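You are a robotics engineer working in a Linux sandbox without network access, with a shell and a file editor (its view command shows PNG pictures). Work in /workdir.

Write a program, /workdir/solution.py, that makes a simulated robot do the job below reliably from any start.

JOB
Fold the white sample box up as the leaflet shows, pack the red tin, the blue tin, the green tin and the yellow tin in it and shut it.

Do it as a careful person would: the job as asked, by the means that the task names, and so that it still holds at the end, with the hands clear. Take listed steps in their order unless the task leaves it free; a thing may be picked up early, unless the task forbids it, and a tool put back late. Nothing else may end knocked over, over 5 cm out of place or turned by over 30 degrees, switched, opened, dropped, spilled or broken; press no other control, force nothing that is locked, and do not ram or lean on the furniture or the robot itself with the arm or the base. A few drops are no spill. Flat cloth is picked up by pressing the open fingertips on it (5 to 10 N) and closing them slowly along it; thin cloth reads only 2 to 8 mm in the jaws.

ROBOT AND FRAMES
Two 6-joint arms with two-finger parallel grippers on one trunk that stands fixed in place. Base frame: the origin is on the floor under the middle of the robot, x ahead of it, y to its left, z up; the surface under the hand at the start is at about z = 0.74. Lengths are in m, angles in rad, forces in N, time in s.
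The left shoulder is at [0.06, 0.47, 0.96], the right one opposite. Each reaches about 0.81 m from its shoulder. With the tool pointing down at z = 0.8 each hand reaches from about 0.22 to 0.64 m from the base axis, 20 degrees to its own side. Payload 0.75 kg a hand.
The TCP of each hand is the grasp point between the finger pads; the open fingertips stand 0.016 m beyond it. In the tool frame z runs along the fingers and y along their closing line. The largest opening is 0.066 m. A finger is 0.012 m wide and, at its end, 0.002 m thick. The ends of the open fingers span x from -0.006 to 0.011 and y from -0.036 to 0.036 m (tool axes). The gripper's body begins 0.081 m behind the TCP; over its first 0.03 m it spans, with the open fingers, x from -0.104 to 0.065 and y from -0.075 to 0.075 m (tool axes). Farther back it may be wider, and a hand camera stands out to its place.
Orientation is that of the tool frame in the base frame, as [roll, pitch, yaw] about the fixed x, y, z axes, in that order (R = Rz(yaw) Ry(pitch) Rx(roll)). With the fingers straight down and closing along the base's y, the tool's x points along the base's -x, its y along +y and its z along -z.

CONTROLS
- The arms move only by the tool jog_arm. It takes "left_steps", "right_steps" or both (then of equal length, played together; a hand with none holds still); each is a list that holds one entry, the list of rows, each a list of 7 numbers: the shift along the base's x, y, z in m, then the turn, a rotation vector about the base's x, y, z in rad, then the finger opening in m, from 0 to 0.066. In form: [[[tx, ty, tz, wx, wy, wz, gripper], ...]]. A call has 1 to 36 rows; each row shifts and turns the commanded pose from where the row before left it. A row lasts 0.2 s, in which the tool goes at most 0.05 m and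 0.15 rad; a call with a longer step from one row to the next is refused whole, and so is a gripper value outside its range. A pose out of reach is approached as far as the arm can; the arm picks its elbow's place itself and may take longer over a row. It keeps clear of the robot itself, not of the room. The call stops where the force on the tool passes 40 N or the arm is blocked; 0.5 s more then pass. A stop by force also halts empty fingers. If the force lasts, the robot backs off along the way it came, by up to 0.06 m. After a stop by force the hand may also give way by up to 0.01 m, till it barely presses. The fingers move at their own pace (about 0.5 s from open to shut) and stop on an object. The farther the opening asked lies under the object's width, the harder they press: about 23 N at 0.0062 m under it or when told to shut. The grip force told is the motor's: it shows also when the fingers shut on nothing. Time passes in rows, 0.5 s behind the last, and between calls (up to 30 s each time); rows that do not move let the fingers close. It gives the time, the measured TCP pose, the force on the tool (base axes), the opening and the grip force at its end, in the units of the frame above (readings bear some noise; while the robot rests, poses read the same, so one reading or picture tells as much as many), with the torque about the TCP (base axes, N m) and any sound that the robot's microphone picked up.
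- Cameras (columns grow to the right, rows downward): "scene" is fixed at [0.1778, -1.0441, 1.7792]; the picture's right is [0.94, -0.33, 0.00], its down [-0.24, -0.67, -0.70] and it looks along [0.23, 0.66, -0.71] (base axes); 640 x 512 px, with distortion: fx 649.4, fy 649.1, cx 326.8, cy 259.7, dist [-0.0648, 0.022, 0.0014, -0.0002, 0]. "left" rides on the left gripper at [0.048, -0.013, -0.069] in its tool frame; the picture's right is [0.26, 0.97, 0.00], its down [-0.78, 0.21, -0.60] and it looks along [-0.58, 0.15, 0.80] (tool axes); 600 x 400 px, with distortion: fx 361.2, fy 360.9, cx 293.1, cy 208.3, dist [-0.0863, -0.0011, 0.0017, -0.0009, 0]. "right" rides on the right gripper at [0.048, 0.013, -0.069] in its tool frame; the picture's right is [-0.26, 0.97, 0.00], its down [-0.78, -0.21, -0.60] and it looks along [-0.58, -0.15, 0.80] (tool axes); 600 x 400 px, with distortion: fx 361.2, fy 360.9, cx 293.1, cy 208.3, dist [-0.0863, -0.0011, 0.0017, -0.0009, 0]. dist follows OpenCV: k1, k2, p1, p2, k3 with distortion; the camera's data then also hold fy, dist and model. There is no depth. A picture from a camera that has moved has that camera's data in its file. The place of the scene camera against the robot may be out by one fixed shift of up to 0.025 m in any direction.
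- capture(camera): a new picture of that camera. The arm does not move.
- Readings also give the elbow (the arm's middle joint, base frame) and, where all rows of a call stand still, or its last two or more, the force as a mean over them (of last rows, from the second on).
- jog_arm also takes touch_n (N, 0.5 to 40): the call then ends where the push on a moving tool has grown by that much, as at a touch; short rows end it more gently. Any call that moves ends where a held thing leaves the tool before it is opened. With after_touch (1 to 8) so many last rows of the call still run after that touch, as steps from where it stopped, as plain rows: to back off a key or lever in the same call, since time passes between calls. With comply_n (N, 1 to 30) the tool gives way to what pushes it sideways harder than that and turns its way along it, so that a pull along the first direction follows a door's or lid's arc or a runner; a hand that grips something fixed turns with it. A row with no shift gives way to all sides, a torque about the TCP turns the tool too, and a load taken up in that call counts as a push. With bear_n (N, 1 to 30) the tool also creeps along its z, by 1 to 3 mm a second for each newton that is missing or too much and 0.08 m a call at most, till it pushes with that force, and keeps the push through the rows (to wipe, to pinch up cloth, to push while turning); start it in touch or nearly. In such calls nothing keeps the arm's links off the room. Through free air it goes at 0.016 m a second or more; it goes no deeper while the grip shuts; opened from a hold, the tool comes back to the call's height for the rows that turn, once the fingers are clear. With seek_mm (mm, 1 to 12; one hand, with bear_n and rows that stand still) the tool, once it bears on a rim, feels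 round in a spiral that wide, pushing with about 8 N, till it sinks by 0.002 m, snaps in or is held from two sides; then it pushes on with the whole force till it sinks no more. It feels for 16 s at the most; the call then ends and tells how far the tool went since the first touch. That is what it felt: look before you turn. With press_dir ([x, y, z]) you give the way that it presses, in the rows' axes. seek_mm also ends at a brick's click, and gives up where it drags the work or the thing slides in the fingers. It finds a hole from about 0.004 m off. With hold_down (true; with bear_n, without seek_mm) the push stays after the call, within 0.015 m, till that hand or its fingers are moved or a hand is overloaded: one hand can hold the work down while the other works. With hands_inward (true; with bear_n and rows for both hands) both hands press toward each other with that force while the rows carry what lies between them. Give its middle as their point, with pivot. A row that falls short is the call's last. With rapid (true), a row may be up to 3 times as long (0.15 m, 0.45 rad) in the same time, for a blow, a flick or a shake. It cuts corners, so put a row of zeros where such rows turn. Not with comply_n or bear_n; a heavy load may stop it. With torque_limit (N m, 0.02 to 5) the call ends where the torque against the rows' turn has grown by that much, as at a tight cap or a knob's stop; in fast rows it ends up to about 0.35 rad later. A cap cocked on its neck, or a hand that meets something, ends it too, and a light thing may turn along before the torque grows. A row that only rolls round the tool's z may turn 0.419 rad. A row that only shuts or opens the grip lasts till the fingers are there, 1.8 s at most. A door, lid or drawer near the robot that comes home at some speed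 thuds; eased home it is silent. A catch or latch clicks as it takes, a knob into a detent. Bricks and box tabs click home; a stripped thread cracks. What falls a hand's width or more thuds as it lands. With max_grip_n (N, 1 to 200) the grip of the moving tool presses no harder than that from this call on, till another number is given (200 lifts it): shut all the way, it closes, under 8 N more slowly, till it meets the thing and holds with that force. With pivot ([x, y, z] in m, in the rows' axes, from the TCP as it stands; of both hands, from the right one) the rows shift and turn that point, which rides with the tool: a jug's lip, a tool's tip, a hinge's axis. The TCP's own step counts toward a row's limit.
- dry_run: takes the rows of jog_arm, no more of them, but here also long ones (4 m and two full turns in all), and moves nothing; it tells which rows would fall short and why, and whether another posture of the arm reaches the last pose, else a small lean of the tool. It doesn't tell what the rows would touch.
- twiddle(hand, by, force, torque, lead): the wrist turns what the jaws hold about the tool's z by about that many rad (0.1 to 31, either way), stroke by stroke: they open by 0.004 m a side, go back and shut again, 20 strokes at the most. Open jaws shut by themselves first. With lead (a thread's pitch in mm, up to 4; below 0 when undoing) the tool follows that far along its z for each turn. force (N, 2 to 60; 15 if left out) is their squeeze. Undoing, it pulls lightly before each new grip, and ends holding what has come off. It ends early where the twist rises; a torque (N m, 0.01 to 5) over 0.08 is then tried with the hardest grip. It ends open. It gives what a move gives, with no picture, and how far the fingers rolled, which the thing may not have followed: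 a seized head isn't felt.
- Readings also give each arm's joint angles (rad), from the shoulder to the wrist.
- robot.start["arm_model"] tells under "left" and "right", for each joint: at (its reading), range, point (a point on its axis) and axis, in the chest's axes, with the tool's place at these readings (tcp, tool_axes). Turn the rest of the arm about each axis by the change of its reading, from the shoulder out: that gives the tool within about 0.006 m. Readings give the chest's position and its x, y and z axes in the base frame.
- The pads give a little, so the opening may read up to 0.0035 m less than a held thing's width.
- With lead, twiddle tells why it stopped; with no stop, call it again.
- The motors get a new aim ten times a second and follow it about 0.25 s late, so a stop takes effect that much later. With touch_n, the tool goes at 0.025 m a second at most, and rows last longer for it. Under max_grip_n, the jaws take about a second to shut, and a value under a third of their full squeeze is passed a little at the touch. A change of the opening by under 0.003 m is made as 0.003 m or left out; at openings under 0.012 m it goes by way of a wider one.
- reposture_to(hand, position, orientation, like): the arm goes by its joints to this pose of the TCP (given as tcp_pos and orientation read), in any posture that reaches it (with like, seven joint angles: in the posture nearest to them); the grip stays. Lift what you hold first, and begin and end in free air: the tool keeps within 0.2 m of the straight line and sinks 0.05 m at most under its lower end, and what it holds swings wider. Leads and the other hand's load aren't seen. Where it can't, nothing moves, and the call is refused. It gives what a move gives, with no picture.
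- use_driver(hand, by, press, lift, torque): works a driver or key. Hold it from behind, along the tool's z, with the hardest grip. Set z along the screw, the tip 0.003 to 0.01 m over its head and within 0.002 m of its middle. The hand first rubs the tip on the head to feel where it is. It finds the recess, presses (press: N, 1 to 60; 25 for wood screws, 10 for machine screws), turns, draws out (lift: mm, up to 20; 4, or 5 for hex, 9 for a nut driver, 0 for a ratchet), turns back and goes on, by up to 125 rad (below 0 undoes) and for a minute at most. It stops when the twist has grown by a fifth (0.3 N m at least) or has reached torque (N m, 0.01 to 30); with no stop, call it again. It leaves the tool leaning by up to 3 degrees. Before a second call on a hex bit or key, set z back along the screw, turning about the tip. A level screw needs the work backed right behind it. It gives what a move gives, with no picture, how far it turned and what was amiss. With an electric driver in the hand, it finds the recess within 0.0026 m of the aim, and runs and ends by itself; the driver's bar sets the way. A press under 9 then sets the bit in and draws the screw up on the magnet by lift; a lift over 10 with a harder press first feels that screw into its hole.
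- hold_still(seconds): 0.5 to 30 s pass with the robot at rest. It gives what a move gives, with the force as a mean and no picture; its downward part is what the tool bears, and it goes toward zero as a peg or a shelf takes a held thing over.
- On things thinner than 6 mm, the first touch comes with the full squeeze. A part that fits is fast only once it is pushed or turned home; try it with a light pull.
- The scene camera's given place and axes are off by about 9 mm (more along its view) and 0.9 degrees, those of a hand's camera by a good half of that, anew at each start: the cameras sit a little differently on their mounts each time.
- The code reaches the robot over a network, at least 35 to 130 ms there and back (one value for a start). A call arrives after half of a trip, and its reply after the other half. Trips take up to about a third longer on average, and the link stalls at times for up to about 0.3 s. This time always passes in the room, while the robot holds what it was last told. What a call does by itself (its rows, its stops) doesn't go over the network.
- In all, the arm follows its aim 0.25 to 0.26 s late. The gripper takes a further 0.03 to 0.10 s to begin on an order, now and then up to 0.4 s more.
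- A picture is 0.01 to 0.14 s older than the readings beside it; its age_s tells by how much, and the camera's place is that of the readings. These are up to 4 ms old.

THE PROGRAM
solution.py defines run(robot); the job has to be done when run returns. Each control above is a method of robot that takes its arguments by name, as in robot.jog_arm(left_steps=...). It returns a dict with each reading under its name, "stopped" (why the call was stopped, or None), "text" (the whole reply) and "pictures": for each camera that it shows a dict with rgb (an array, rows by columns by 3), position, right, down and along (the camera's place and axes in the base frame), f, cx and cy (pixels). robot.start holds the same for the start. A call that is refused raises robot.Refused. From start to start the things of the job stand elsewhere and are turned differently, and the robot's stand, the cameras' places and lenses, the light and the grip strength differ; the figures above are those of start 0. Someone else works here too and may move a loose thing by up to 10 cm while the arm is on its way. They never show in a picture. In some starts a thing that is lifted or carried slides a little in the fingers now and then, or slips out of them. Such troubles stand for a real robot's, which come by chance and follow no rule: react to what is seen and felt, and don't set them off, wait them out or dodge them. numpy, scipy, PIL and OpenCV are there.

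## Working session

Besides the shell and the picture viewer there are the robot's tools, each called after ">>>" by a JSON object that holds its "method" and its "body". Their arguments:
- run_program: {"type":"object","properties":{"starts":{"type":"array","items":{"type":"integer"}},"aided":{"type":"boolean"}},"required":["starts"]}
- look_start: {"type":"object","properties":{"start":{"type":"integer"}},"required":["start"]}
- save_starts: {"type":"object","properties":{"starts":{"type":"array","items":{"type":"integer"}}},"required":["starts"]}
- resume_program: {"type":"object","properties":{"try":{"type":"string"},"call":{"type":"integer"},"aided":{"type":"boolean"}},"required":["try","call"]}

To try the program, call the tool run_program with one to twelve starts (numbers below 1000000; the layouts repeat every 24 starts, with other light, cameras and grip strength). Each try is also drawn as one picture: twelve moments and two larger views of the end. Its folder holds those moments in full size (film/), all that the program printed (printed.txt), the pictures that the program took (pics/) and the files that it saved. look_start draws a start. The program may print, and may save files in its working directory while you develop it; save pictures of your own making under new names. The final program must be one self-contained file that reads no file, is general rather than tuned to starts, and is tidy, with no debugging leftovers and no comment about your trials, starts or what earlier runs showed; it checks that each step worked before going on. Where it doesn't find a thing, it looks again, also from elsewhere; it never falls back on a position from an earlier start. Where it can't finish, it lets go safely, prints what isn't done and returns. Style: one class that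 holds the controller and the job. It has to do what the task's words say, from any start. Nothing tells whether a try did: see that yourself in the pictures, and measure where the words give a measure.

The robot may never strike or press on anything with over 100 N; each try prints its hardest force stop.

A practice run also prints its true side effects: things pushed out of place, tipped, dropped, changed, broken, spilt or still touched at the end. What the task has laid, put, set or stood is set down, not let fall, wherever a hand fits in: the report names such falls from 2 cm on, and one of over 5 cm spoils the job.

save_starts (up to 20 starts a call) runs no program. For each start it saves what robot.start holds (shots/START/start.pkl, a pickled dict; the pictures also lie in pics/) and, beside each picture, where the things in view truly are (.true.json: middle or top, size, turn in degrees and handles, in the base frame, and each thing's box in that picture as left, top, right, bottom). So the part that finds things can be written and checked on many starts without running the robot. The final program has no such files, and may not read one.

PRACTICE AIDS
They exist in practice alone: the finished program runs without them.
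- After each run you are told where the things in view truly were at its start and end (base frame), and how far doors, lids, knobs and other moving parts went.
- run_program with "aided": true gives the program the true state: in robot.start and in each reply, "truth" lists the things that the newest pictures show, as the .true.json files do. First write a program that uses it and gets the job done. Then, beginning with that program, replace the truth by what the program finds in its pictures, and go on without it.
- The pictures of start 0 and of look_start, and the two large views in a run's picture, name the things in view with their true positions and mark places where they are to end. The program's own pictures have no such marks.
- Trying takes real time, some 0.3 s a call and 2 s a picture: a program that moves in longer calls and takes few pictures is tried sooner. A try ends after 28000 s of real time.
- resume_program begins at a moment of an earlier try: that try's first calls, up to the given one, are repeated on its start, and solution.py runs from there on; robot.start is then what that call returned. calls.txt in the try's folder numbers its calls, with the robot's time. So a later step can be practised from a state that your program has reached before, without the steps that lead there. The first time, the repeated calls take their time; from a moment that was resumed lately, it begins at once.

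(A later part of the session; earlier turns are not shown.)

```bash
cd /workdir && cat dev/core.py
```

```text
"""Folds the white sample box, packs the four tins in it and shuts it."""
import contextlib
import functools
import itertools
import re

import cv2
import numpy as np
from scipy.optimize import least_squares
from scipy.spatial.transform import Rotation

HANDS = ("left", "right")
OTHER = {"left": "right", "right": "left"}
SIDE = {"left": 1, "right": -1}
X, Y, Z = np.eye(3)
TABLE = 0.74
OPEN = 0.066
ROW = 0.2
HOLD = 15  # N with which a hand holds the box down
BENCH = (0.392, -0.005)  # where both hands reach every part of the box

# The arm: links, joint ranges, the hand camera's mount and the middle of the fingertips (tool axes).
SHOULDER = {hand: np.array([0.06, 0.47 * SIDE[hand], 0.96]) for hand in HANDS}
UPPER_ARM = np.array([0.05955, 0.0, 0.3])
FOREARM = 0.3
WRIST_TO_TCP = 0.19974
JOINT_LOW = np.array([-3.0, -1.7, 0.27, -2.9, 0.25, -3.0])
JOINT_HIGH = np.array([3.0, 1.21, 3.0, 2.9, 2.17, 3.0])
SOFTNESS = np.array([0.37, 0.31, 0.16, 0.7, 0.7, 0.5])  # degrees per N m
CAMERA_PLACE = {hand: np.array([0.0477, -0.0126 * SIDE[hand], -0.0692]) for hand in HANDS}
CAMERA_TURN = {"left": np.radians([-31.15, -23.98, 72.48]), "right": np.radians([-25.67, -33.36, 100.85])}
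TIP = np.array([0.004, 0.0, 0.0151])
CORNER = 0.0047
# The hand's body as blocks (middle, half size) from the fingertips: rail, camera bar and wrist.
BODY = np.array([[[-0.002, 0, -0.105], [0.018, 0.072, 0.017]],
                 [[-0.025, 0, -0.122], [0.087, 0.024, 0.03]],
                 [[-0.004, 0, -0.185], [0.033, 0.036, 0.065]]])
# Spread of an arm's unknowns: joint zeros, its foot's shift and lean, its camera's shift and turn.
ARM_SPREAD = np.r_[[0.03] * 6, [0.005] * 3, [0.004] * 2, [0.006] * 3, [0.008] * 3]

# The blank in mm, as it lies flat: x runs to its right side, y to the lid. Each panel has a parent,
# a point on its crease, the crease's axis and the right half (or right one of a pair) of its outline.
CARD = 0.003
BLANK = (
    ("floor", None, (0, 0), (1, 0), [(91.5, -81.5), (91.5, 81.5)]),
    ("side*", "floor", (91.5, 0), (0, -1), [(91.5, -78.3), (130.8, -78.3), (130.8, 78.3), (91.5, 78.3)]),
    ("front ear*", "side*", (0, -78.3), (-1, 0),
     [(94.7, -127.5), (118.6, -127.5), (128.9, -108.5), (128.9, -78.3), (94.7, -78.3)]),
    ("back ear*", "side*", (0, 78.3), (1, 0), [(94.5, 78.3), (128.5, 78.3), (128.5, 104), (118.4, 124), (94.5, 124)]),
    ("front", "floor", (0, -81.5), (-1, 0), [(91.5, -120.5), (91.5, -81.5)]),
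    ("rim", "front", (0, -120.5), (-1, 0), [(87.3, -127.5), (87.3, -120.5)]),
    ("inner", "rim", (0, -127.5), (-1, 0), [(85, -163), (87.3, -127.5)]),
    ("back", "floor", (0, 81.5), (1, 0), [(91.5, 81.5), (91.5, 120.5)]),
    ("lid", "back", (0, 120.5), (1, 0), [(87.2, 120.5), (87.2, 271), (80, 274)]),
    ("wing*", "lid", (87.2, 0), (0, -1),
     [(87.2, 126), (94.5, 128.2), (101.5, 134), (109, 144), (117.3, 160), (117.3, 253), (87.2, 265)]),
    ("flap", "lid", (0, 274), (1, 0), [(80, 274), (71, 300.5)]),
)
TAB = [(33, -163), (34, -166), (65, -166), (66, -163)]
SLOT = [(32, -72.5), (68, -72.5), (68, -76.5), (32, -76.5)]
FRONT = ("front", "rim", "inner")

# Each tin's hue, the hue's reach, its least saturation and its place in the box in mm.
TINS = {"red": (0, 18, 0.5, (-40, 31)), "blue": (222, 22, 0.5, (40, 31)),
        "green": (138, 28, 0.35, (-40, -25)), "yellow": (45, 12, 0.6, (40, -25))}
TIN_LID, TIN_GRIP, CARRY = TABLE + 0.018, TABLE + 0.0095, TABLE + 0.056


class Unfinished(Exception):
    """A step could not be done."""


class Stopped(Unfinished):
    """The robot stopped a move."""


class BoxPacker:
    """The controller and the job."""

    def __init__(self, robot):
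        self.robot = robot
        self.reading = robot.start
        self.calibration = {hand: np.zeros(len(ARM_SPREAD)) for hand in HANDS}
        self.aim = {hand: self.joints(hand) for hand in HANDS}
        self.goal = {hand: self.joints(hand) for hand in HANDS}
        self.way = {hand: np.ones(6) for hand in HANDS}
        self.astray, self.touched = (), ()
        self.carrying, self.clicks = False, 0
        self.tins, self.bench = {}, np.array(BENCH)
        self.grip = {hand: OPEN for hand in HANDS}
        self.force = {hand: np.zeros(3) for hand in HANDS}
        self.leaflet_foot = 0.6
        self.build_blank()
        self.box_place = np.array([0.0, 0.0, TABLE + CARD / 2])
        self.box_axes = np.eye(3)
        self.fold = np.zeros(len(self.names))

    # ------------------------------------------------------------------ kinematics

    @staticmethod
    def turn(vector):
        """Matrix of a rotation vector."""
        x, y, z = vector
        angle = np.sqrt(x * x + y * y + z * z) + 1e-12
        cross = np.array([[0, -z, y], [z, 0, -x], [-y, x, 0]]) / angle
        return np.eye(3) + np.sin(angle) * cross + (1 - np.cos(angle)) * cross @ cross

    @staticmethod
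    def turn_vector(matrix):
        return Rotation.from_matrix(matrix).as_rotvec()

    @staticmethod
    def unit(vector):
        return np.asarray(vector, float) / (np.linalg.norm(vector, axis=-1, keepdims=True) + 1e-12)

    def pointing(self, azimuth, tilt, roll=0.0):
        """Tool axes with the fingers tilted from straight down toward an azimuth (degrees)."""
        azimuth, tilt, roll = np.radians([azimuth, tilt, roll])
        return self.turn(Z * azimuth) @ self.turn(Y * (np.pi - tilt)) @ self.turn(Z * roll)

    def tool_axes(self, along, closing):
        """Tool axes with the fingers along one way and closing as nearly as can be along another."""
        across = self.unit(np.cross(closing, along))
        return np.column_stack([across, np.cross(self.unit(along), across), self.unit(along)])

    def links(self, hand, q):
        """Elbow, wrist, TCP, tool axes and joint axes for the joint angles q."""
        frames = [np.eye(3)]
        for axis, angle in zip((Z, Y, Y, Z, Y, Z), q):
            frames.append(frames[-1] @ self.turn(axis * angle))
        elbow = SHOULDER[hand] + frames[2] @ UPPER_ARM
        wrist = elbow + frames[3][:, 2] * FOREARM
        axes = np.array([frame[:, column] for frame, column in zip(frames, (2, 1, 1, 2, 1, 2))])
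        return elbow, wrist, wrist + frames[6][:, 2] * WRIST_TO_TCP, frames[6], axes

    def solve(self, hand, tcp, axes):
        """Joint angles for a TCP pose; out of reach, the elbow's angle lies under its range."""
        wrist = tcp - WRIST_TO_TCP * axes[:, 2] - SHOULDER[hand]
        upper, crank = np.linalg.norm(UPPER_ARM), np.arctan2(UPPER_ARM[0], UPPER_ARM[2])
        cosine = (wrist @ wrist - upper ** 2 - FOREARM ** 2) / (2 * upper * FOREARM)
        bend = np.arccos(np.clip(cosine, -1, 1))
        waist = np.arctan2(wrist[1], wrist[0])
        shoulder = (np.arctan2(np.hypot(*wrist[:2]), wrist[2]) - crank
                    - np.arctan2(FOREARM * np.sin(bend), upper + FOREARM * np.cos(bend)))
        rest = (self.turn(Z * waist) @ self.turn(Y * (shoulder + bend + crank))).T @ axes
        return np.array([waist, shoulder, bend + crank - max(cosine - 1, 0), np.arctan2(rest[1, 2], rest[0, 2]),
                         np.arccos(np.clip(rest[2, 2], -1, 1)), np.arctan2(rest[2, 1], -rest[2, 0])])

    def joints(self, hand):
        """Joint angles as read; the TCP reading tells them more finely than the encoders do."""
        axes = Rotation.from_euler("xyz", self.reading[hand + "_orientation"]).as_matrix()
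        return self.solve(hand, np.array(self.reading[hand + "_tcp_pos"]), axes)

    def tip(self, hand, q=None, calibration=None):
        """True place and axes of the fingertips for read joint angles."""
        c = self.calibration[hand] if calibration is None else calibration
        _, _, tcp, axes, _ = self.links(hand, (self.joints(hand) if q is None else q) + c[:6])
        lean = self.turn([c[9], c[10], 0])
        return SHOULDER[hand] + c[6:9] + lean @ (tcp + axes @ TIP - SHOULDER[hand]), lean @ axes

    def joints_for(self, hand, place, axes):
        """The joint readings at which the fingertips truly have this pose."""
        c = self.calibration[hand]
        back = self.turn([c[9], c[10], 0]).T
        tcp = SHOULDER[hand] + back @ (place - axes @ TIP - SHOULDER[hand] - c[6:9])
        return self.solve(hand, tcp, back @ axes) - c[:6]

    def camera(self, hand, q=None, calibration=None):
        """True place and axes (right, down, along) of a hand's camera."""
        c = self.calibration[hand] if calibration is None else calibration
        place, axes = self.tip(hand, q, c)
        return (place + axes @ (CAMERA_PLACE[hand] + c[11:14] - TIP),
                axes @ self.turn(c[14:17]) @ self.turn(CAMERA_TURN[hand]))

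    @staticmethod
    def joint_room(q):
        """How far the joints are from the ends of their ranges; negative beyond them."""
        return min(np.min(q - JOINT_LOW), np.min(JOINT_HIGH - q))

    # ------------------------------------------------------------------ motion

    def call(self, name, **arguments):
        reply = getattr(self.robot, name)(**arguments)
        if "left_tcp_pos" in reply:
            self.reading = reply
        self.clicks += str(reply.get("heard")).count("click")
        return reply

    def lead(self, hand, q, way, force):
        """How far the joints' aims must lead them against weight and friction, and to bear on things."""
        elbow, wrist, tcp, axes, joint_axes = self.links(hand, q)
        shoulder = SHOULDER[hand]
        pivots = np.array([shoulder, shoulder, elbow, wrist, wrist, wrist])
        load = np.zeros(6)
        for mass, place, bearers in ((0.79, shoulder + 0.85 * (elbow - shoulder), 2),
                                     (0.73, elbow + 0.62 * (wrist - elbow), 3),
                                     (0.71, wrist + axes @ [-0.02, 0, 0.1], 6)):
            arm = place - pivots
            load[:bearers] += 9.81 * mass * (arm[:, 0] * joint_axes[:, 1] - arm[:, 1] * joint_axes[:, 0])[:bearers]
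        sag = load * [0, 0.19, 0.09, 0.7, 0.7, 0.5]
        sag -= np.cross(joint_axes, tcp + axes @ TIP - pivots) @ force * SOFTNESS
        friction = np.abs(load) * [0, 0.10, 0, 0, 0, 0] + [0.17, 0.25, 0.4, 0.15, 0.25, 0.2]
        return np.radians(way * friction - sag)

    def drive(self, tracks, rest=0, **options):
        """Plays tracks of (joint angles, opening, force), one row each, with sag and friction allowed for."""
        tracks = {hand: [(self.goal[hand], self.grip[hand], self.force[hand])] for hand in self.astray} | tracks
        count = max(len(track) for track in tracks.values()) + rest
        aims = [{} for _ in range(count)]
        for hand, track in tracks.items():
            extreme = self.goal[hand]
            for aim, (q, grip, force) in zip(aims, track + track[-1:] * count):
                change = (q - extreme) * self.way[hand]
                self.way[hand] = np.where(change < -0.0012, -self.way[hand], self.way[hand])
                extreme = np.where((change > 0) | (change < -0.0012), q, extreme)
                lead = self.lead(hand, q, self.way[hand], force)
                aim[hand] = np.clip(q + lead, JOINT_LOW - 0.05, JOINT_HIGH + 0.005), grip
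            self.goal[hand], self.grip[hand], self.force[hand] = track[-1]
        self.play(aims, options)

    def play(self, aims, options):
        """Sends the arms through their aims; goes on after a stop that only says that card left the fingers."""
        self.astray = ()
        while aims:
            rows, sent, sources = {hand: [] for hand in aims[0]}, dict(self.aim), []
            for number, aim in enumerate(aims):
                for step in self.steps_to(aim, sent)[:36 - len(sources)]:
                    for hand, q in step.items():
                        rows[hand].append(self.row(hand, sent[hand], q) + [float(aim[hand][1])])
                    sent.update(step)
                    sources.append(number)
            reply = self.call("jog_arm", **{hand + "_steps": [rows[hand]] for hand in rows}, **options)
            if not reply["stopped"]:
                self.aim = sent
                whole = all(np.allclose(sent[hand], q) for hand, (q, _) in aims[sources[-1]].items())
                aims = aims[sources[-1] + whole:]
                continue
            before = dict(self.aim)
            for hand in HANDS:
                self.take_over(hand)
            row = re.search(r"in row (\d+)", reply["text"])
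            if self.carrying or "held thing" not in reply["stopped"] or not row:
                self.astray = HANDS
                for hand in rows:
                    self.goal[hand], self.force[hand] = self.joints(hand), 0 * Z
                raise Stopped(reply["stopped"])
            aims = [{hand: (before[hand], self.grip[hand]) for hand in HANDS} | aim
                    for aim in aims[sources[int(row.group(1)) - 1]:]]

    def take_over(self, hand):
        """Sets the arm's aim so that it stays where it stands, and the aim is known."""
        q = np.clip(self.joints(hand), JOINT_LOW, JOINT_HIGH)
        self.aim[hand] = q + self.lead(hand, q, 0, 0 * Z)
        _, _, tcp, axes, _ = self.links(hand, self.aim[hand])
        try:
            self.call("reposture_to", hand=hand, position=tcp.tolist(), like=self.reading[hand + "_joint angles"],
                      orientation=Rotation.from_matrix(axes).as_euler("xyz").tolist())
        except self.robot.Refused:
            self.aim[hand] = q

    def steps_to(self, aim, start):
        """The way to an aim in as few equal steps as the rows' limits allow."""
        for parts in itertools.count(1):
            steps = [{hand: start[hand] + (q - start[hand]) * k / parts for hand, (q, _) in aim.items()}
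                     for k in range(parts + 1)]
            rows = [self.row(hand, a[hand], b[hand]) for a, b in zip(steps, steps[1:]) for hand in aim]
            if np.all(np.linalg.norm(np.reshape(rows, (-1, 2, 3)), axis=2) < [0.049, 0.148]):
                return steps[1:]

    def row(self, hand, start, end):
        (here, here_axes), (there, there_axes) = (self.links(hand, q)[2:4] for q in (start, end))
        return [*map(float, there - here), *map(float, self.turn_vector(there_axes @ here_axes.T))]

    def line(self, hand, poses, step):
        """Track along straight lines through poses of (place, axes[, opening[, force]])."""
        last, track = (*self.tip(hand, self.goal[hand]), self.grip[hand], self.force[hand]), []
        for pose in poses:
            pose = tuple(pose) + last[len(pose):]
            shift, twist, push = pose[0] - last[0], self.turn_vector(pose[1] @ last[1].T), pose[3] - last[3]
            count = int(np.max(np.linalg.norm([shift, twist, push], axis=1) / [step, min(20 * step, 0.13), 6])) + 1
            for share in np.arange(1, count + 1) / count:
                q = self.joints_for(hand, last[0] + share * shift, self.turn(share * twist) @ last[1])
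                track.append((q, pose[2], last[3] + share * push))
            last = pose
        return track

    def move(self, hand, *poses, step=0.006, **options):
        """Moves the fingertips in straight lines; step is the way per row."""
        self.drive({hand: self.line(hand, poses, step)}, **options)

    def press(self, hand, force):
        """Changes the force with which a hand bears on what it touches."""
        self.move(hand, (*self.tip(hand, self.goal[hand]), self.grip[hand], force))

    def swing(self, hand, stations, grip):
        """Track through joint-angle stations in free air, slowing toward the end."""
        q, track = self.goal[hand], []
        for station in stations:
            way = np.linalg.norm(self.tip(hand, station)[0] - self.tip(hand, q)[0])
            count = int(max(way / 0.035, np.abs(station - q).max() / 0.125)) + 1
            track += [(q + (station - q) * k / count, grip, 0 * Z) for k in range(1, count + 1)]
            q = station
        before = track[-2][0] if len(track) > 1 else self.goal[hand]
        return track[:-1] + [(before + (q - before) * share, grip, 0 * Z) for share in (0.6, 0.9, 1.0)]
```

```bash
cd /workdir && cat dev/plan.py
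```

```text
    # ------------------------------------------------------------------ keeping clear

    def hand_distance(self, points, pose, opening):
        """Least distances of points from a hand's fingers and from its body."""
        local = (points - pose[0]) @ pose[1]
        x, y, back = np.abs(local[:, 0]), np.abs(local[:, 1]) - opening / 2, -local[:, 2]
        fingers = np.max([-back, back - 0.09, 0.936 * (x - 0.005 - 0.377 * back), x - 0.03,
                          0.92 * (y - 0.002 - 0.42 * back), y - 0.028, -y], axis=0)
        beyond = np.abs(local[:, None] - BODY[:, 0]) - BODY[:, 1]
        body = np.linalg.norm(np.maximum(beyond, 0), axis=2) + np.minimum(beyond.max(2), 0)
        return fingers.min(), body.min()

    @staticmethod
    def hand_points(pose, opening):
        """Points spread over a hand's fingers and over its body."""
        fingers = [[a * (0.005 + 0.377 * back), b * (opening / 2 + 0.002 + 0.4 * back), -back]
                   for back in (0, 0.02, 0.04, 0.065) for a in (-1, 1) for b in (-1, 1)]
        grid = np.stack(np.meshgrid(np.linspace(-1, 1, 5), np.linspace(-1, 1, 5), (-1, 0, 1)), -1).reshape(-1, 1, 3)
        body = (BODY[:, 0] + grid * BODY[:, 1]).reshape(-1, 3)
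        return pose[0] + fingers @ pose[1].T, pose[0] + body @ pose[1].T

    def card_points(self, moving=None):
        """Points on the box's edges and faces, but for a panel that is being moved and those that it carries."""
        origins, axes = self.panels()
        keep = ~self.carries[self.names.index(moving), self.card_panel] if moving else slice(None)
        panel = self.card_panel[keep]
        return origins[panel] + np.einsum("nij,nj->ni", axes[panel], self.card_point[keep])

    def arm_gap(self, q, grip):
        """Distance between the two arms, for joint angles and openings by hand."""
        poses = {hand: self.tip(hand, q[hand]) for hand in HANDS}
        forearms = {hand: np.linspace(*self.links(hand, q[hand])[:2], 9) for hand in HANDS}
        gaps = [np.linalg.norm(forearms["left"][:, None] - forearms["right"], axis=2).min() - 0.08]
        for hand, other in OTHER.items():
            points = np.vstack(self.hand_points(poses[other], grip[other]))
            gaps += [*self.hand_distance(points, poses[hand], grip[hand]),
                     min(self.hand_distance(forearms[other], poses[hand], grip[hand])) - 0.04]
        return min(gaps)

    def room_gap(self, points):
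        """Distance of points from the table, the cloths around the work, the robot's stand and the leaflet."""
        x, y, z = points.T
        cloths = np.maximum(np.minimum(0.32 - np.abs(y), np.maximum(0.57 - x, -0.17 - y)), z - 0.79)
        return min((z - TABLE).min(), cloths.min(), np.maximum(x - 0.178, z - 0.86).min(),
                   np.max([0.82 * (self.leaflet_foot - x + 0.7 * (z - TABLE)), y + 0.12, z - 1.01], axis=0).min())

    def free_gap(self, hand, q, grip, card):
        """How far a hand that is on its way stays from all else."""
        pose = self.tip(hand, q)
        other = OTHER[hand]
        return min(*self.hand_distance(card, pose, grip), self.room_gap(np.vstack(self.hand_points(pose, grip))),
                   self.arm_gap({hand: q, other: self.joints(other)}, {hand: grip, other: self.grip[other]}) - 0.005)

    def ease(self, hand, place, axes, grip, card):
        """The least room, in m, that the joints and the hand's body have at a pose for work."""
        q, other = self.joints_for(hand, place, axes), OTHER[hand]
        room = 0.15 * self.joint_room(q)
        if room < 0:
            return room
        return min(room, self.room_gap(self.hand_points((place, axes), grip)[1]),
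                   self.hand_distance(card, (place, axes), grip)[1],
                   self.arm_gap({hand: q, other: self.joints(other)}, {hand: grip, other: self.grip[other]}))

    def around(self, azimuth, tilt, spread=(40, 15)):
        """Tool axes near a wish (degrees, in the box's axes), the nearest first."""
        steps = [np.arange(-(reach // size), reach // size + 1) * size for reach, size in zip(spread, (10, 5))]
        changes = sorted(itertools.product(*steps), key=lambda change: np.hypot(change[0] / 10, change[1] / 5))
        return [self.turn(Z * self.box_yaw()) @ self.pointing(azimuth + a, tilt + t) for a, t in changes]

    def choose(self, hand, wishes, path, moving=None, enough=0.012):
        """The first of the wished tool axes, or its half turn, that leaves the hand room all along path(axes)."""
        card, best = self.card_points(moving), (0.0, None)
        for wish in wishes:
            for axes in (wish, wish * [-1, -1, 1]):
                room = np.inf
                for pose in path(axes):
                    room = min(room, self.ease(hand, *pose[:3], card))
                    if room <= best[0]:
                        break
                else:
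                    best = (room, axes)
            if best[0] > enough:
                break
        if best[1] is None:
            raise Unfinished(f"the {hand} hand has no room for its work")
        return best[1]

    def route(self, hand, end, grip):
        """Joint-angle stations of a free way to the joint angles end."""
        start, card, wide = self.goal[hand], self.card_points(), max(grip, self.grip[hand])

        def raised(q, height, back):
            place, axes = self.tip(hand, q)
            place = place - back * self.unit((place - SHOULDER[hand]) * [1, 1, 0]) + max(height - place[2], 0) * Z
            return np.clip(self.joints_for(hand, place, axes), JOINT_LOW, JOINT_HIGH)

        enough = min(0.025, *(self.free_gap(hand, q, wide, card) - 0.003 for q in (start, end)))
        best = (-np.inf, None)
        for height, back in ((0.82, 0), (0.87, 0), (0.87, 0.08), (0.93, 0), (0.93, 0.16), (1.0, 0.05), (1.02, 0.2)):
            stations = [raised(start, height, 0), raised(start, height, back), raised(end, height, back),
                        raised(end, height, 0), end]
            gap = min(self.free_gap(hand, q, wide, card) for a, b in zip([start] + stations, stations)
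                      for q in np.linspace(a, b, int(np.abs((b - a) * [3, 3, 2, 1, 1, 0.7]).max() / 0.1) + 2)[1:])
            if gap > best[0]:
                best = (gap, stations)
            if gap >= enough:
                break
        if best[0] < min(enough, 0.003):
            raise Unfinished(f"no free way for the {hand} hand")
        return [b for a, b in zip([start] + best[1], best[1]) if np.abs(b - a).max() > 1e-4] or [end]

    def travel(self, hand, place, axes, grip=None):
        """Takes a hand through free air to a pose."""
        grip = self.grip[hand] if grip is None else grip
        end = self.joints_for(hand, place, axes)
        if self.joint_room(end) < -0.02:
            raise Unfinished(f"a place is out of the {hand} hand's reach")
        self.drive({hand: self.swing(hand, self.route(hand, end, grip), grip)}, rest=1)

    def park(self, hand):
        """Lets go of the box, and takes the hand out of the other one's way."""
        if self.force[hand].any():
            self.lift_off(hand, 0.07)
        place = np.array([0.33, 0.38 * SIDE[hand], 1.02])
        if np.linalg.norm(self.tip(hand)[0] - place) > 0.03:
            self.travel(hand, place, self.pointing(-20 * SIDE[hand], 10), OPEN)

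    def clear(self):
        for hand in sorted(HANDS, key=lambda hand: (self.force[hand].any(), -SIDE[hand] * self.tip(hand)[0][1])):
            self.park(hand)
```

```bash
cd /workdir && cat dev/see.py
```

```text
    # ------------------------------------------------------------------ the box's shape

    def build_blank(self):
        """Lists the panels, and sample points along their edges."""
        def mirrored(outline):
            return [(-x, y) for x, y in outline[::-1]]

        self.names, self.parents, self.creases, self.outlines = [], [], [], []
        for name, parent, (x, y), (ax, ay), outline in BLANK:
            if name.endswith("*"):
                kinds = ((" right", x, ay, outline), (" left", -x, -ay, mirrored(outline)))
            else:
                kinds = (("", x, ay, outline + mirrored(outline)),)
            for suffix, crease_x, axis_y, corners in kinds:
                self.parents.append(self.names.index(parent.replace("*", suffix)) if parent else None)
                self.names.append(name.replace("*", suffix))
                self.creases.append((np.array([crease_x, y, 0]) / 1000, np.array([ax, axis_y, 0.0])))
                self.outlines.append(np.array(corners, np.float32) / 1000)
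        self.carries = np.eye(len(self.names), dtype=bool)
        for panel in range(len(self.names) - 1, 0, -1):
            self.carries[self.parents[panel]] |= self.carries[panel]
        inner = self.names.index("inner")
        solid = list(enumerate(self.outlines)) + [(inner, np.float32(tab) / 1000) for tab in (TAB, mirrored(TAB))]
        holes = [(0, np.float32(slot) / 1000) for slot in (SLOT, mirrored(SLOT))]
        samples = []
        for number, (panel, corners) in enumerate(solid + holes):
            for a, b in zip(corners, np.roll(corners, -1, 0)):
                count = max(int(np.linalg.norm(b - a) / 0.004), 1)
                out = self.unit([b[1] - a[1], a[0] - b[0]])
                for share in (np.arange(count) + 0.5) / count:
                    point = a + share * (b - a)
                    beside = [other for other, shape in solid if number < len(solid)
                              and cv2.pointPolygonTest(shape, tuple(point + 0.0005 * out), False) > 0]
                    if panel not in beside:
                        samples.append([*point, 0, *out, 0, panel, max(panel, beside[0]) if beside else 0])
        samples = np.array(samples)
        self.edge_point, self.edge_out = samples[:, :3], samples[:, 3:6]
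        self.edge_panel, self.edge_crease = samples[:, 6:].T.astype(int)
        grid = np.stack(np.meshgrid(np.arange(-0.12, 0.13, 0.015), np.arange(-0.155, 0.3, 0.015), 0), -1).reshape(-1, 3)
        owner, inside = np.nonzero([self.outside(panel, grid) < 0 for panel in range(len(self.names))])
        self.card_point, self.card_panel = np.r_[self.edge_point, grid[inside]], np.r_[self.edge_panel, owner]

    def panels(self, fold=None):
        """Origin and axes that take each panel from the flat blank to its place in the room."""
        fold = self.fold if fold is None else fold
        origins, axes = [self.box_place], [self.box_axes]
        for panel in range(1, len(self.names)):
            point, axis = self.creases[panel]
            parent = self.parents[panel]
            axes.append(axes[parent] @ self.turn(axis * fold[panel]))
            origins.append(origins[parent] + (axes[parent] - axes[panel]) @ point)
        return np.array(origins), np.array(axes)

    def outside(self, panel, points):
        """How far points in a panel's plane lie outside its outline; negative within."""
        corners = self.outlines[panel]
        along = np.roll(corners, -1, 0) - corners
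        normals = self.unit(np.c_[along[:, 1], -along[:, 0]])
        return (points[..., :2] @ normals.T - (corners * normals).sum(1)).max(-1)

    def at(self, x, y, z):
        """A point given in mm from the middle of the box's floor, z from the table."""
        return self.box_place + self.box_axes @ (np.array([x, y, z]) / 1000 - Z * CARD / 2)

    def in_box(self, point):
        """A point of the room in mm from the middle of the box's floor."""
        return (point - self.box_place) @ self.box_axes * 1000

    def folded(self, angles):
        """The creases' angles with those of some panels, given by name in degrees, replaced."""
        fold = self.fold.copy()
        for name, degrees in angles.items():
            fold[self.names.index(name)] = np.radians(degrees)
        return fold

    def panel_pose(self, name, degrees):
        """Origin and axes of a panel with its own crease, or with those named, folded by so many degrees."""
        angles = degrees if isinstance(degrees, dict) else {} if degrees is None else {name: degrees}
        return [part[self.names.index(name)] for part in self.panels(self.folded(angles))]

    def on(self, name, point, degrees=None):
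        """Where a point of a panel lies that is given in mm as on the flat blank."""
        origin, axes = self.panel_pose(name, degrees)
        return origin + axes @ np.array(point) / 1000

    def panel_axes(self, name, degrees=None):
        return self.panel_pose(name, degrees)[1]

    def face(self, name, degrees=None):
        """The way that a panel's inside faces."""
        return self.panel_axes(name, degrees)[:, 2]

    def angle(self, name):
        return np.degrees(self.fold[self.names.index(name)])

    def expect(self, angles):
        self.fold = self.folded(angles)

    def box_yaw(self):
        return np.arctan2(self.box_axes[1, 0], self.box_axes[0, 0])

    # ------------------------------------------------------------------ pictures

    @staticmethod
    def project(view, points):
        """Pixels of points in the room."""
        place, axes = view["pose"]
        local = (points - place) @ axes
        x, y = (local[..., k] / np.maximum(local[..., 2], 1e-4) for k in (0, 1))
        k1, k2, p1, p2, _ = view["dist"]
        x, y = np.clip(x, -1.3, 1.3), np.clip(y, -1.0, 1.0)
        r2 = x * x + y * y
        gain = 1 + k1 * r2 + k2 * r2 * r2
        return np.stack([(x * gain + 2 * p1 * x * y + p2 * (r2 + 2 * x * x)) * view["f"] + view["cx"],
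                         (y * gain + 2 * p2 * x * y + p1 * (r2 + 2 * y * y)) * view["fy"] + view["cy"]], -1)

    @staticmethod
    def pick(image, pixels, beyond=0):
        """Values of an image at an array of pixels (rows of lists of them)."""
        pixels = pixels.astype(np.float32)
        return cv2.remap(image, pixels[..., 0], pixels[..., 1], cv2.INTER_LINEAR, borderValue=beyond)

    def snap(self, hand):
        return self.make_view(hand, self.call("capture", camera=hand)["pictures"][hand])

    def make_view(self, hand, picture):
        """A hand camera's picture with its true pose, its whiteness and where the dark robot hides things."""
        rgb = picture["rgb"].astype(np.float32)
        white = cv2.GaussianBlur(rgb.min(2), (0, 0), 0.7)
        level = np.percentile(white, 97)
        dark = (cv2.GaussianBlur(rgb.max(2), (0, 0), 1.0) < 0.4 * level).astype(np.uint8)
        dark = cv2.dilate(cv2.morphologyEx(dark, cv2.MORPH_OPEN, np.ones((13, 13))), np.ones((11, 11)))
        return dict(picture, hand=hand, q=self.joints(hand), pose=self.camera(hand), white=white / level, dark=dark,
                    opening=self.reading[hand + "_grip_width"])

    def visible_edges(self, view, fold=None, only=None):
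        """Points on the box's edges that a view shows: place, way along the edge, way off the card, panel."""
        fold = self.fold if fold is None else fold
        origins, axes = self.panels(fold)
        eye = view["pose"][0]
        keep = (self.edge_crease == 0) | (np.abs(fold[self.edge_crease]) > 0.7)
        if only is not None:
            keep &= only[self.edge_panel]
        panel, crease = self.edge_panel[keep], self.edge_crease[keep]
        points = origins[panel] + np.einsum("nij,nj->ni", axes[panel], self.edge_point[keep])
        out = np.einsum("nij,nj->ni", axes[panel], self.edge_out[keep])
        normal = axes[panel][:, :, 2]
        facing = (self.unit(eye - points) * normal).sum(1)
        points = points + np.sign(facing)[:, None] * normal * CARD / 2
        sees_inside = ((eye - origins) * axes[:, :, 2]).sum(1) > 0
        neighbour = np.where(crease == panel, np.array([0] + self.parents[1:])[crease], crease)
        keep = (np.abs(facing) > 0.1) & ((crease == 0) | ((facing < 0) & sees_inside[neighbour]))
        for other in range(len(self.names)):
            near, far = (eye - origins[other]) @ axes[other], (points - origins[other]) @ axes[other]
            through = (near[2] * far[:, 2] < 0) & (np.abs(far[:, 2]) > 0.002) & (panel != other)
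            if through.any():
                hit = near + (far[through] - near) * (near[2] / (near[2] - far[through, 2:]))
                keep[through] &= self.outside(other, hit) > 0.002
        return points[keep], np.cross(normal, out)[keep], out[keep], panel[keep]

    def edge_profiles(self, view, edges, reach):
        """Across each edge point: the drop in whiteness at offsets up to reach, and where the picture tells it."""
        points, along, out, _ = edges
        pixels = self.project(view, points)
        tangent = self.unit(self.project(view, points + 1e-4 * along) - pixels)
        across = np.c_[tangent[:, 1], -tangent[:, 0]]
        across *= np.sign(((self.project(view, points + 1e-4 * out) - pixels) * across).sum(1))[:, None]
        offsets = np.arange(-reach - 2, reach + 2.01, 0.5)
        spots = pixels[:, None] + offsets[:, None] * across[:, None]
        white = self.pick(view["white"], spots)
        clear = self.pick(view["dark"], spots, 1) == 0
        clear &= np.all((spots > 3) & (spots < np.array(view["white"].shape[::-1]) - 4), axis=2)
        return pixels, across, offsets[2:-2], white[:, :-4] - white[:, 4:], clear[:, 2:-2]

    def match_edges(self, view, reach):
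        """Pairs the visible edge points with the nearest card edges in the picture."""
        edges = self.visible_edges(view)
        pixels, across, offsets, drop, clear = self.edge_profiles(view, edges, reach)
        peak = (drop >= np.roll(drop, 1, 1)) & (drop > np.roll(drop, -1, 1)) & (np.abs(offsets) <= reach)
        merit = (peak & clear & (drop > 0.04)) * np.minimum(drop, 0.15) * np.exp(-0.5 * (offsets / reach) ** 2)
        good = np.flatnonzero((merit.max(1) > 0) & clear[:, len(offsets) // 2])
        best = merit[good].argmax(1)
        before, here, after = (drop[good, best + k] for k in (-1, 0, 1))
        offset = offsets[best] + 0.25 * (before - after) / (before - 2 * here + after - 1e-9)
        return edges[0][good], edges[3][good], pixels[good] + offset[:, None] * across[good], across[good]

    def fit_box(self, view, shift, lift, bend, reaches, slack=1.0):
        """Fits the box's pose and creases, and the camera's pose, to a view; returns how many edge points agree.

        shift, lift and bend say how far the box may have slid, risen and folded (m, m, rad per crease);
        slack scales how far the camera may lie from where the calibration puts it.
        """
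        spread = np.r_[[0.001 * slack] * 3, [0.005 * slack] * 3, shift, shift, lift, lift * 8, lift * 8, shift * 8,
                       np.broadcast_to(bend, self.fold.shape)[1:]] + 1e-7
        total = np.zeros(len(spread))
        for reach in reaches:
            points, panel, found, across = self.match_edges(view, reach)
            if len(points) < 12:
                return 0
            origins, axes = self.panels()
            pixels = self.project(view, points)
            miss = ((pixels - found) * across).sum(1)
            slope = np.stack([((self.project(view, points + 1e-5 * e) - pixels) * across).sum(1)
                              for e in (X, Y, Z)], 1) / 1e-5
            columns = [-slope, -np.cross(points - view["pose"][0], slope),
                       slope, np.cross(points - self.box_place, slope)]
            for k, (point, axis) in list(enumerate(self.creases))[1:]:
                lever = points - origins[k] - axes[k] @ point
                columns.append(np.cross(lever, slope) @ (axes[k] @ axis) * self.carries[k, panel])
            jacobian = np.column_stack(columns)
            step = np.zeros(len(spread))
            for scale in np.maximum(reach / np.array([2.0, 3.0, 4.0, 5.0]), 0.8):
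                weight = 0.2 / scale ** 2 / (1 + ((miss + jacobian @ step) / scale) ** 2) ** 2
                step = -np.linalg.solve(jacobian.T @ (weight[:, None] * jacobian) + np.diag(spread ** -2.0),
                                        jacobian.T @ (weight * miss) + total / spread ** 2)
            total += step
            view["pose"] = (view["pose"][0] + step[:3], self.turn(step[3:6]) @ view["pose"][1])
            self.box_place = self.box_place + step[6:9]
            self.box_axes = self.turn(step[9:12]) @ self.box_axes
            self.fold = self.fold + np.r_[0, step[12:]]
        return int(np.sum(np.abs(miss + jacobian @ step) < 1.0))

    def find_blank(self, view):
        """Searches the whole table for the flat blank; returns how well its shape matches."""
        cell = 0.004
        xs, ys = np.meshgrid(np.arange(-0.1, 1.0, cell), np.arange(-0.55, 0.6, cell))
        pixels = self.project(view, np.stack([xs, ys, np.full_like(xs, TABLE + CARD)], -1))
        seen = self.pick(view["dark"], pixels, 1) == 0
        rgb = cv2.GaussianBlur(view["rgb"].astype(np.float32), (0, 0), 1.0)
        pale = self.pick(rgb[..., 2] / (rgb[..., 0] + 1), pixels)
        bright = seen & (self.pick(view["white"], pixels) > 0.5)
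        if bright.sum() < 500:
            return 0.0
        limit = cv2.threshold(np.uint8(np.clip(pale[bright], 0, 1.27) * 200), 0, 1, cv2.THRESH_OTSU)[0] / 200
        evidence = np.float32(np.where(bright & (pale > limit), 1, -1) * seen)
        best = (0.0,)
        for yaw in np.radians(np.arange(-180, 180, 3)):
            shape = np.zeros((171, 171), np.uint8)
            for outline in self.outlines:
                corners = outline @ self.turn(Z * yaw)[:2, :2].T / cell + 85
                cv2.fillPoly(shape, [np.round(corners * 16).astype(np.int32)], 1, shift=4)
            pattern = 2 * np.float32(shape) - cv2.dilate(shape, np.ones((9, 9)))
            _, score, _, (column, row) = cv2.minMaxLoc(cv2.matchTemplate(evidence, pattern, cv2.TM_CCORR))
            best = max(best, (score / np.abs(pattern).sum(), xs[0, column + 85], ys[row + 85, 0], yaw))
        if best[0] > 0:
            self.box_place = np.array([best[1], best[2], TABLE + CARD / 2])
            self.box_axes = self.turn(Z * best[3])
        return best[0]

    # ------------------------------------------------------------------ calibration

    def fit_mount(self, hand, views):
        """Finds the camera's place on the hand from the outline of the open fingers."""
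        shade = np.max([view["rgb"].max(2) for view in views], axis=0).astype(np.float32)
        shade = cv2.GaussianBlur(shade / np.percentile(shade, 80), (0, 0), 0.7)
        points, along = [], []
        for side in (1, -1):
            y = views[0]["opening"] / 2 - 0.0002
            for start, way, lengths, sense in (([0.0087, y + 0.003, TIP[2]], [0.195, 0.454, -1], (0.002, 0.022), 1),
                                               ([-0.0008, y, TIP[2]], [-0.377, 0.107, -1], (0.002, 0.022), -1),
                                               ([-0.0008, y, TIP[2]], X, (0.002, 0.0075), 1)):
                for length in np.linspace(*lengths, 8):
                    points.append((start + length * np.array(way)) * [1, side, 1])
                    along.append(np.array(way) * [1, side, 1] * side * sense)
        points, along = np.array(points), np.array(along)

        def pixels(shift, of):
            return self.project(dict(views[0], pose=(CAMERA_PLACE[hand] + shift, self.turn(CAMERA_TURN[hand]))), of)

        shift = np.zeros(3)
        for reach in (70, 50, 30, 15, 8, 4):
            here = pixels(shift, points)
            tangent = self.unit(pixels(shift, points + 1e-5 * along) - here)
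            across = np.c_[tangent[:, 1], -tangent[:, 0]]
            offsets = np.arange(-reach - 3, reach + 3, 0.25)
            profile = self.pick(shade, here[:, None] + offsets[:, None] * across[:, None], 1)
            rise = (profile[:, 16:-8] - profile[:, 8:-16]) * (profile[:, :-24] < 0.4)
            found = here + offsets[12 + rise.argmax(1), None] * across
            fit = least_squares(lambda s: ((pixels(s, points) - found) * across).sum(1), shift,
                                loss="soft_l1", f_scale=reach / 8, x_scale=0.001)
            shift = fit.x
        if np.median(np.abs(fit.fun)) > 1.0:
            raise Unfinished(f"the {hand} camera does not show its fingers clearly")
        return shift

    def sight_blank(self, view):
        """Finds the flat blank in a view alone; keeps its edge points, in the blank's axes, with the view."""
        if self.find_blank(view) < 0.1:
            return False
        agreeing = self.fit_box(view, 0.05, 0.02, 0, (20, 14, 9, 6, 4, 3, 2), slack=0)
        points, _, found, across = self.match_edges(view, 2)
        view["marks"] = (points - self.box_place) @ self.box_axes, found, across
        return agreeing > 80 and agreeing > 0.75 * self.edges_in_sight(view)

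    def edges_in_sight(self, view):
        return int(self.edge_profiles(view, self.visible_edges(view), 0)[4].all(1).sum())

    def calibrate(self, views):
        """Finds both arms' true geometry and the blank's pose; returns each view's share of edge points that fit."""
        size = len(ARM_SPREAD)
        centre = np.zeros((2, size))
        centre[:, 11:14] = [self.fit_mount(hand, [view for view in views if view["hand"] == hand]) for hand in HANDS]
        spread = ARM_SPREAD.copy()
        spread[11:14] = 0.0003
        levers = np.array([TIP - CAMERA_PLACE[hand] for hand in HANDS])

        def misses(values):
            arms, (x, y, yaw) = values[3:3 + 2 * size].reshape(2, size), values[:3]
            plays = values[3 + 2 * size:].reshape(-1, 6)
            prior = arms - centre
            prior[:, 11:14] += np.cross(arms[:, 14:17], levers)
            parts = []
            for view, play in zip(views, plays):
                points, found, across = view["marks"]
                pose = self.camera(view["hand"], view["q"] + play, arms[HANDS.index(view["hand"])])
                pixels = self.project(dict(view, pose=pose), points @ self.turn(Z * yaw).T + [x, y, TABLE + CARD / 2])
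                parts.append(((pixels - found) * across).sum(1) / 1.5)
            return parts + [(prior / spread).ravel(), (plays / np.repeat([0.001, 0.003], 3)).ravel()]

        guess = np.r_[self.box_place[:2], self.box_yaw(), centre.ravel(), np.zeros(6 * len(views))]
        values = least_squares(lambda v: np.concatenate(misses(v)), guess, x_scale=0.01, max_nfev=10, ftol=1e-4).x
        self.calibration = dict(zip(HANDS, values[3:3 + 2 * size].reshape(2, size)))
        self.box_place = np.array([*values[:2], TABLE + CARD / 2])
        self.box_axes = self.turn(Z * values[2])
        return [np.mean(np.abs(part) < 0.7) for part in misses(values)[:len(views)]]
```

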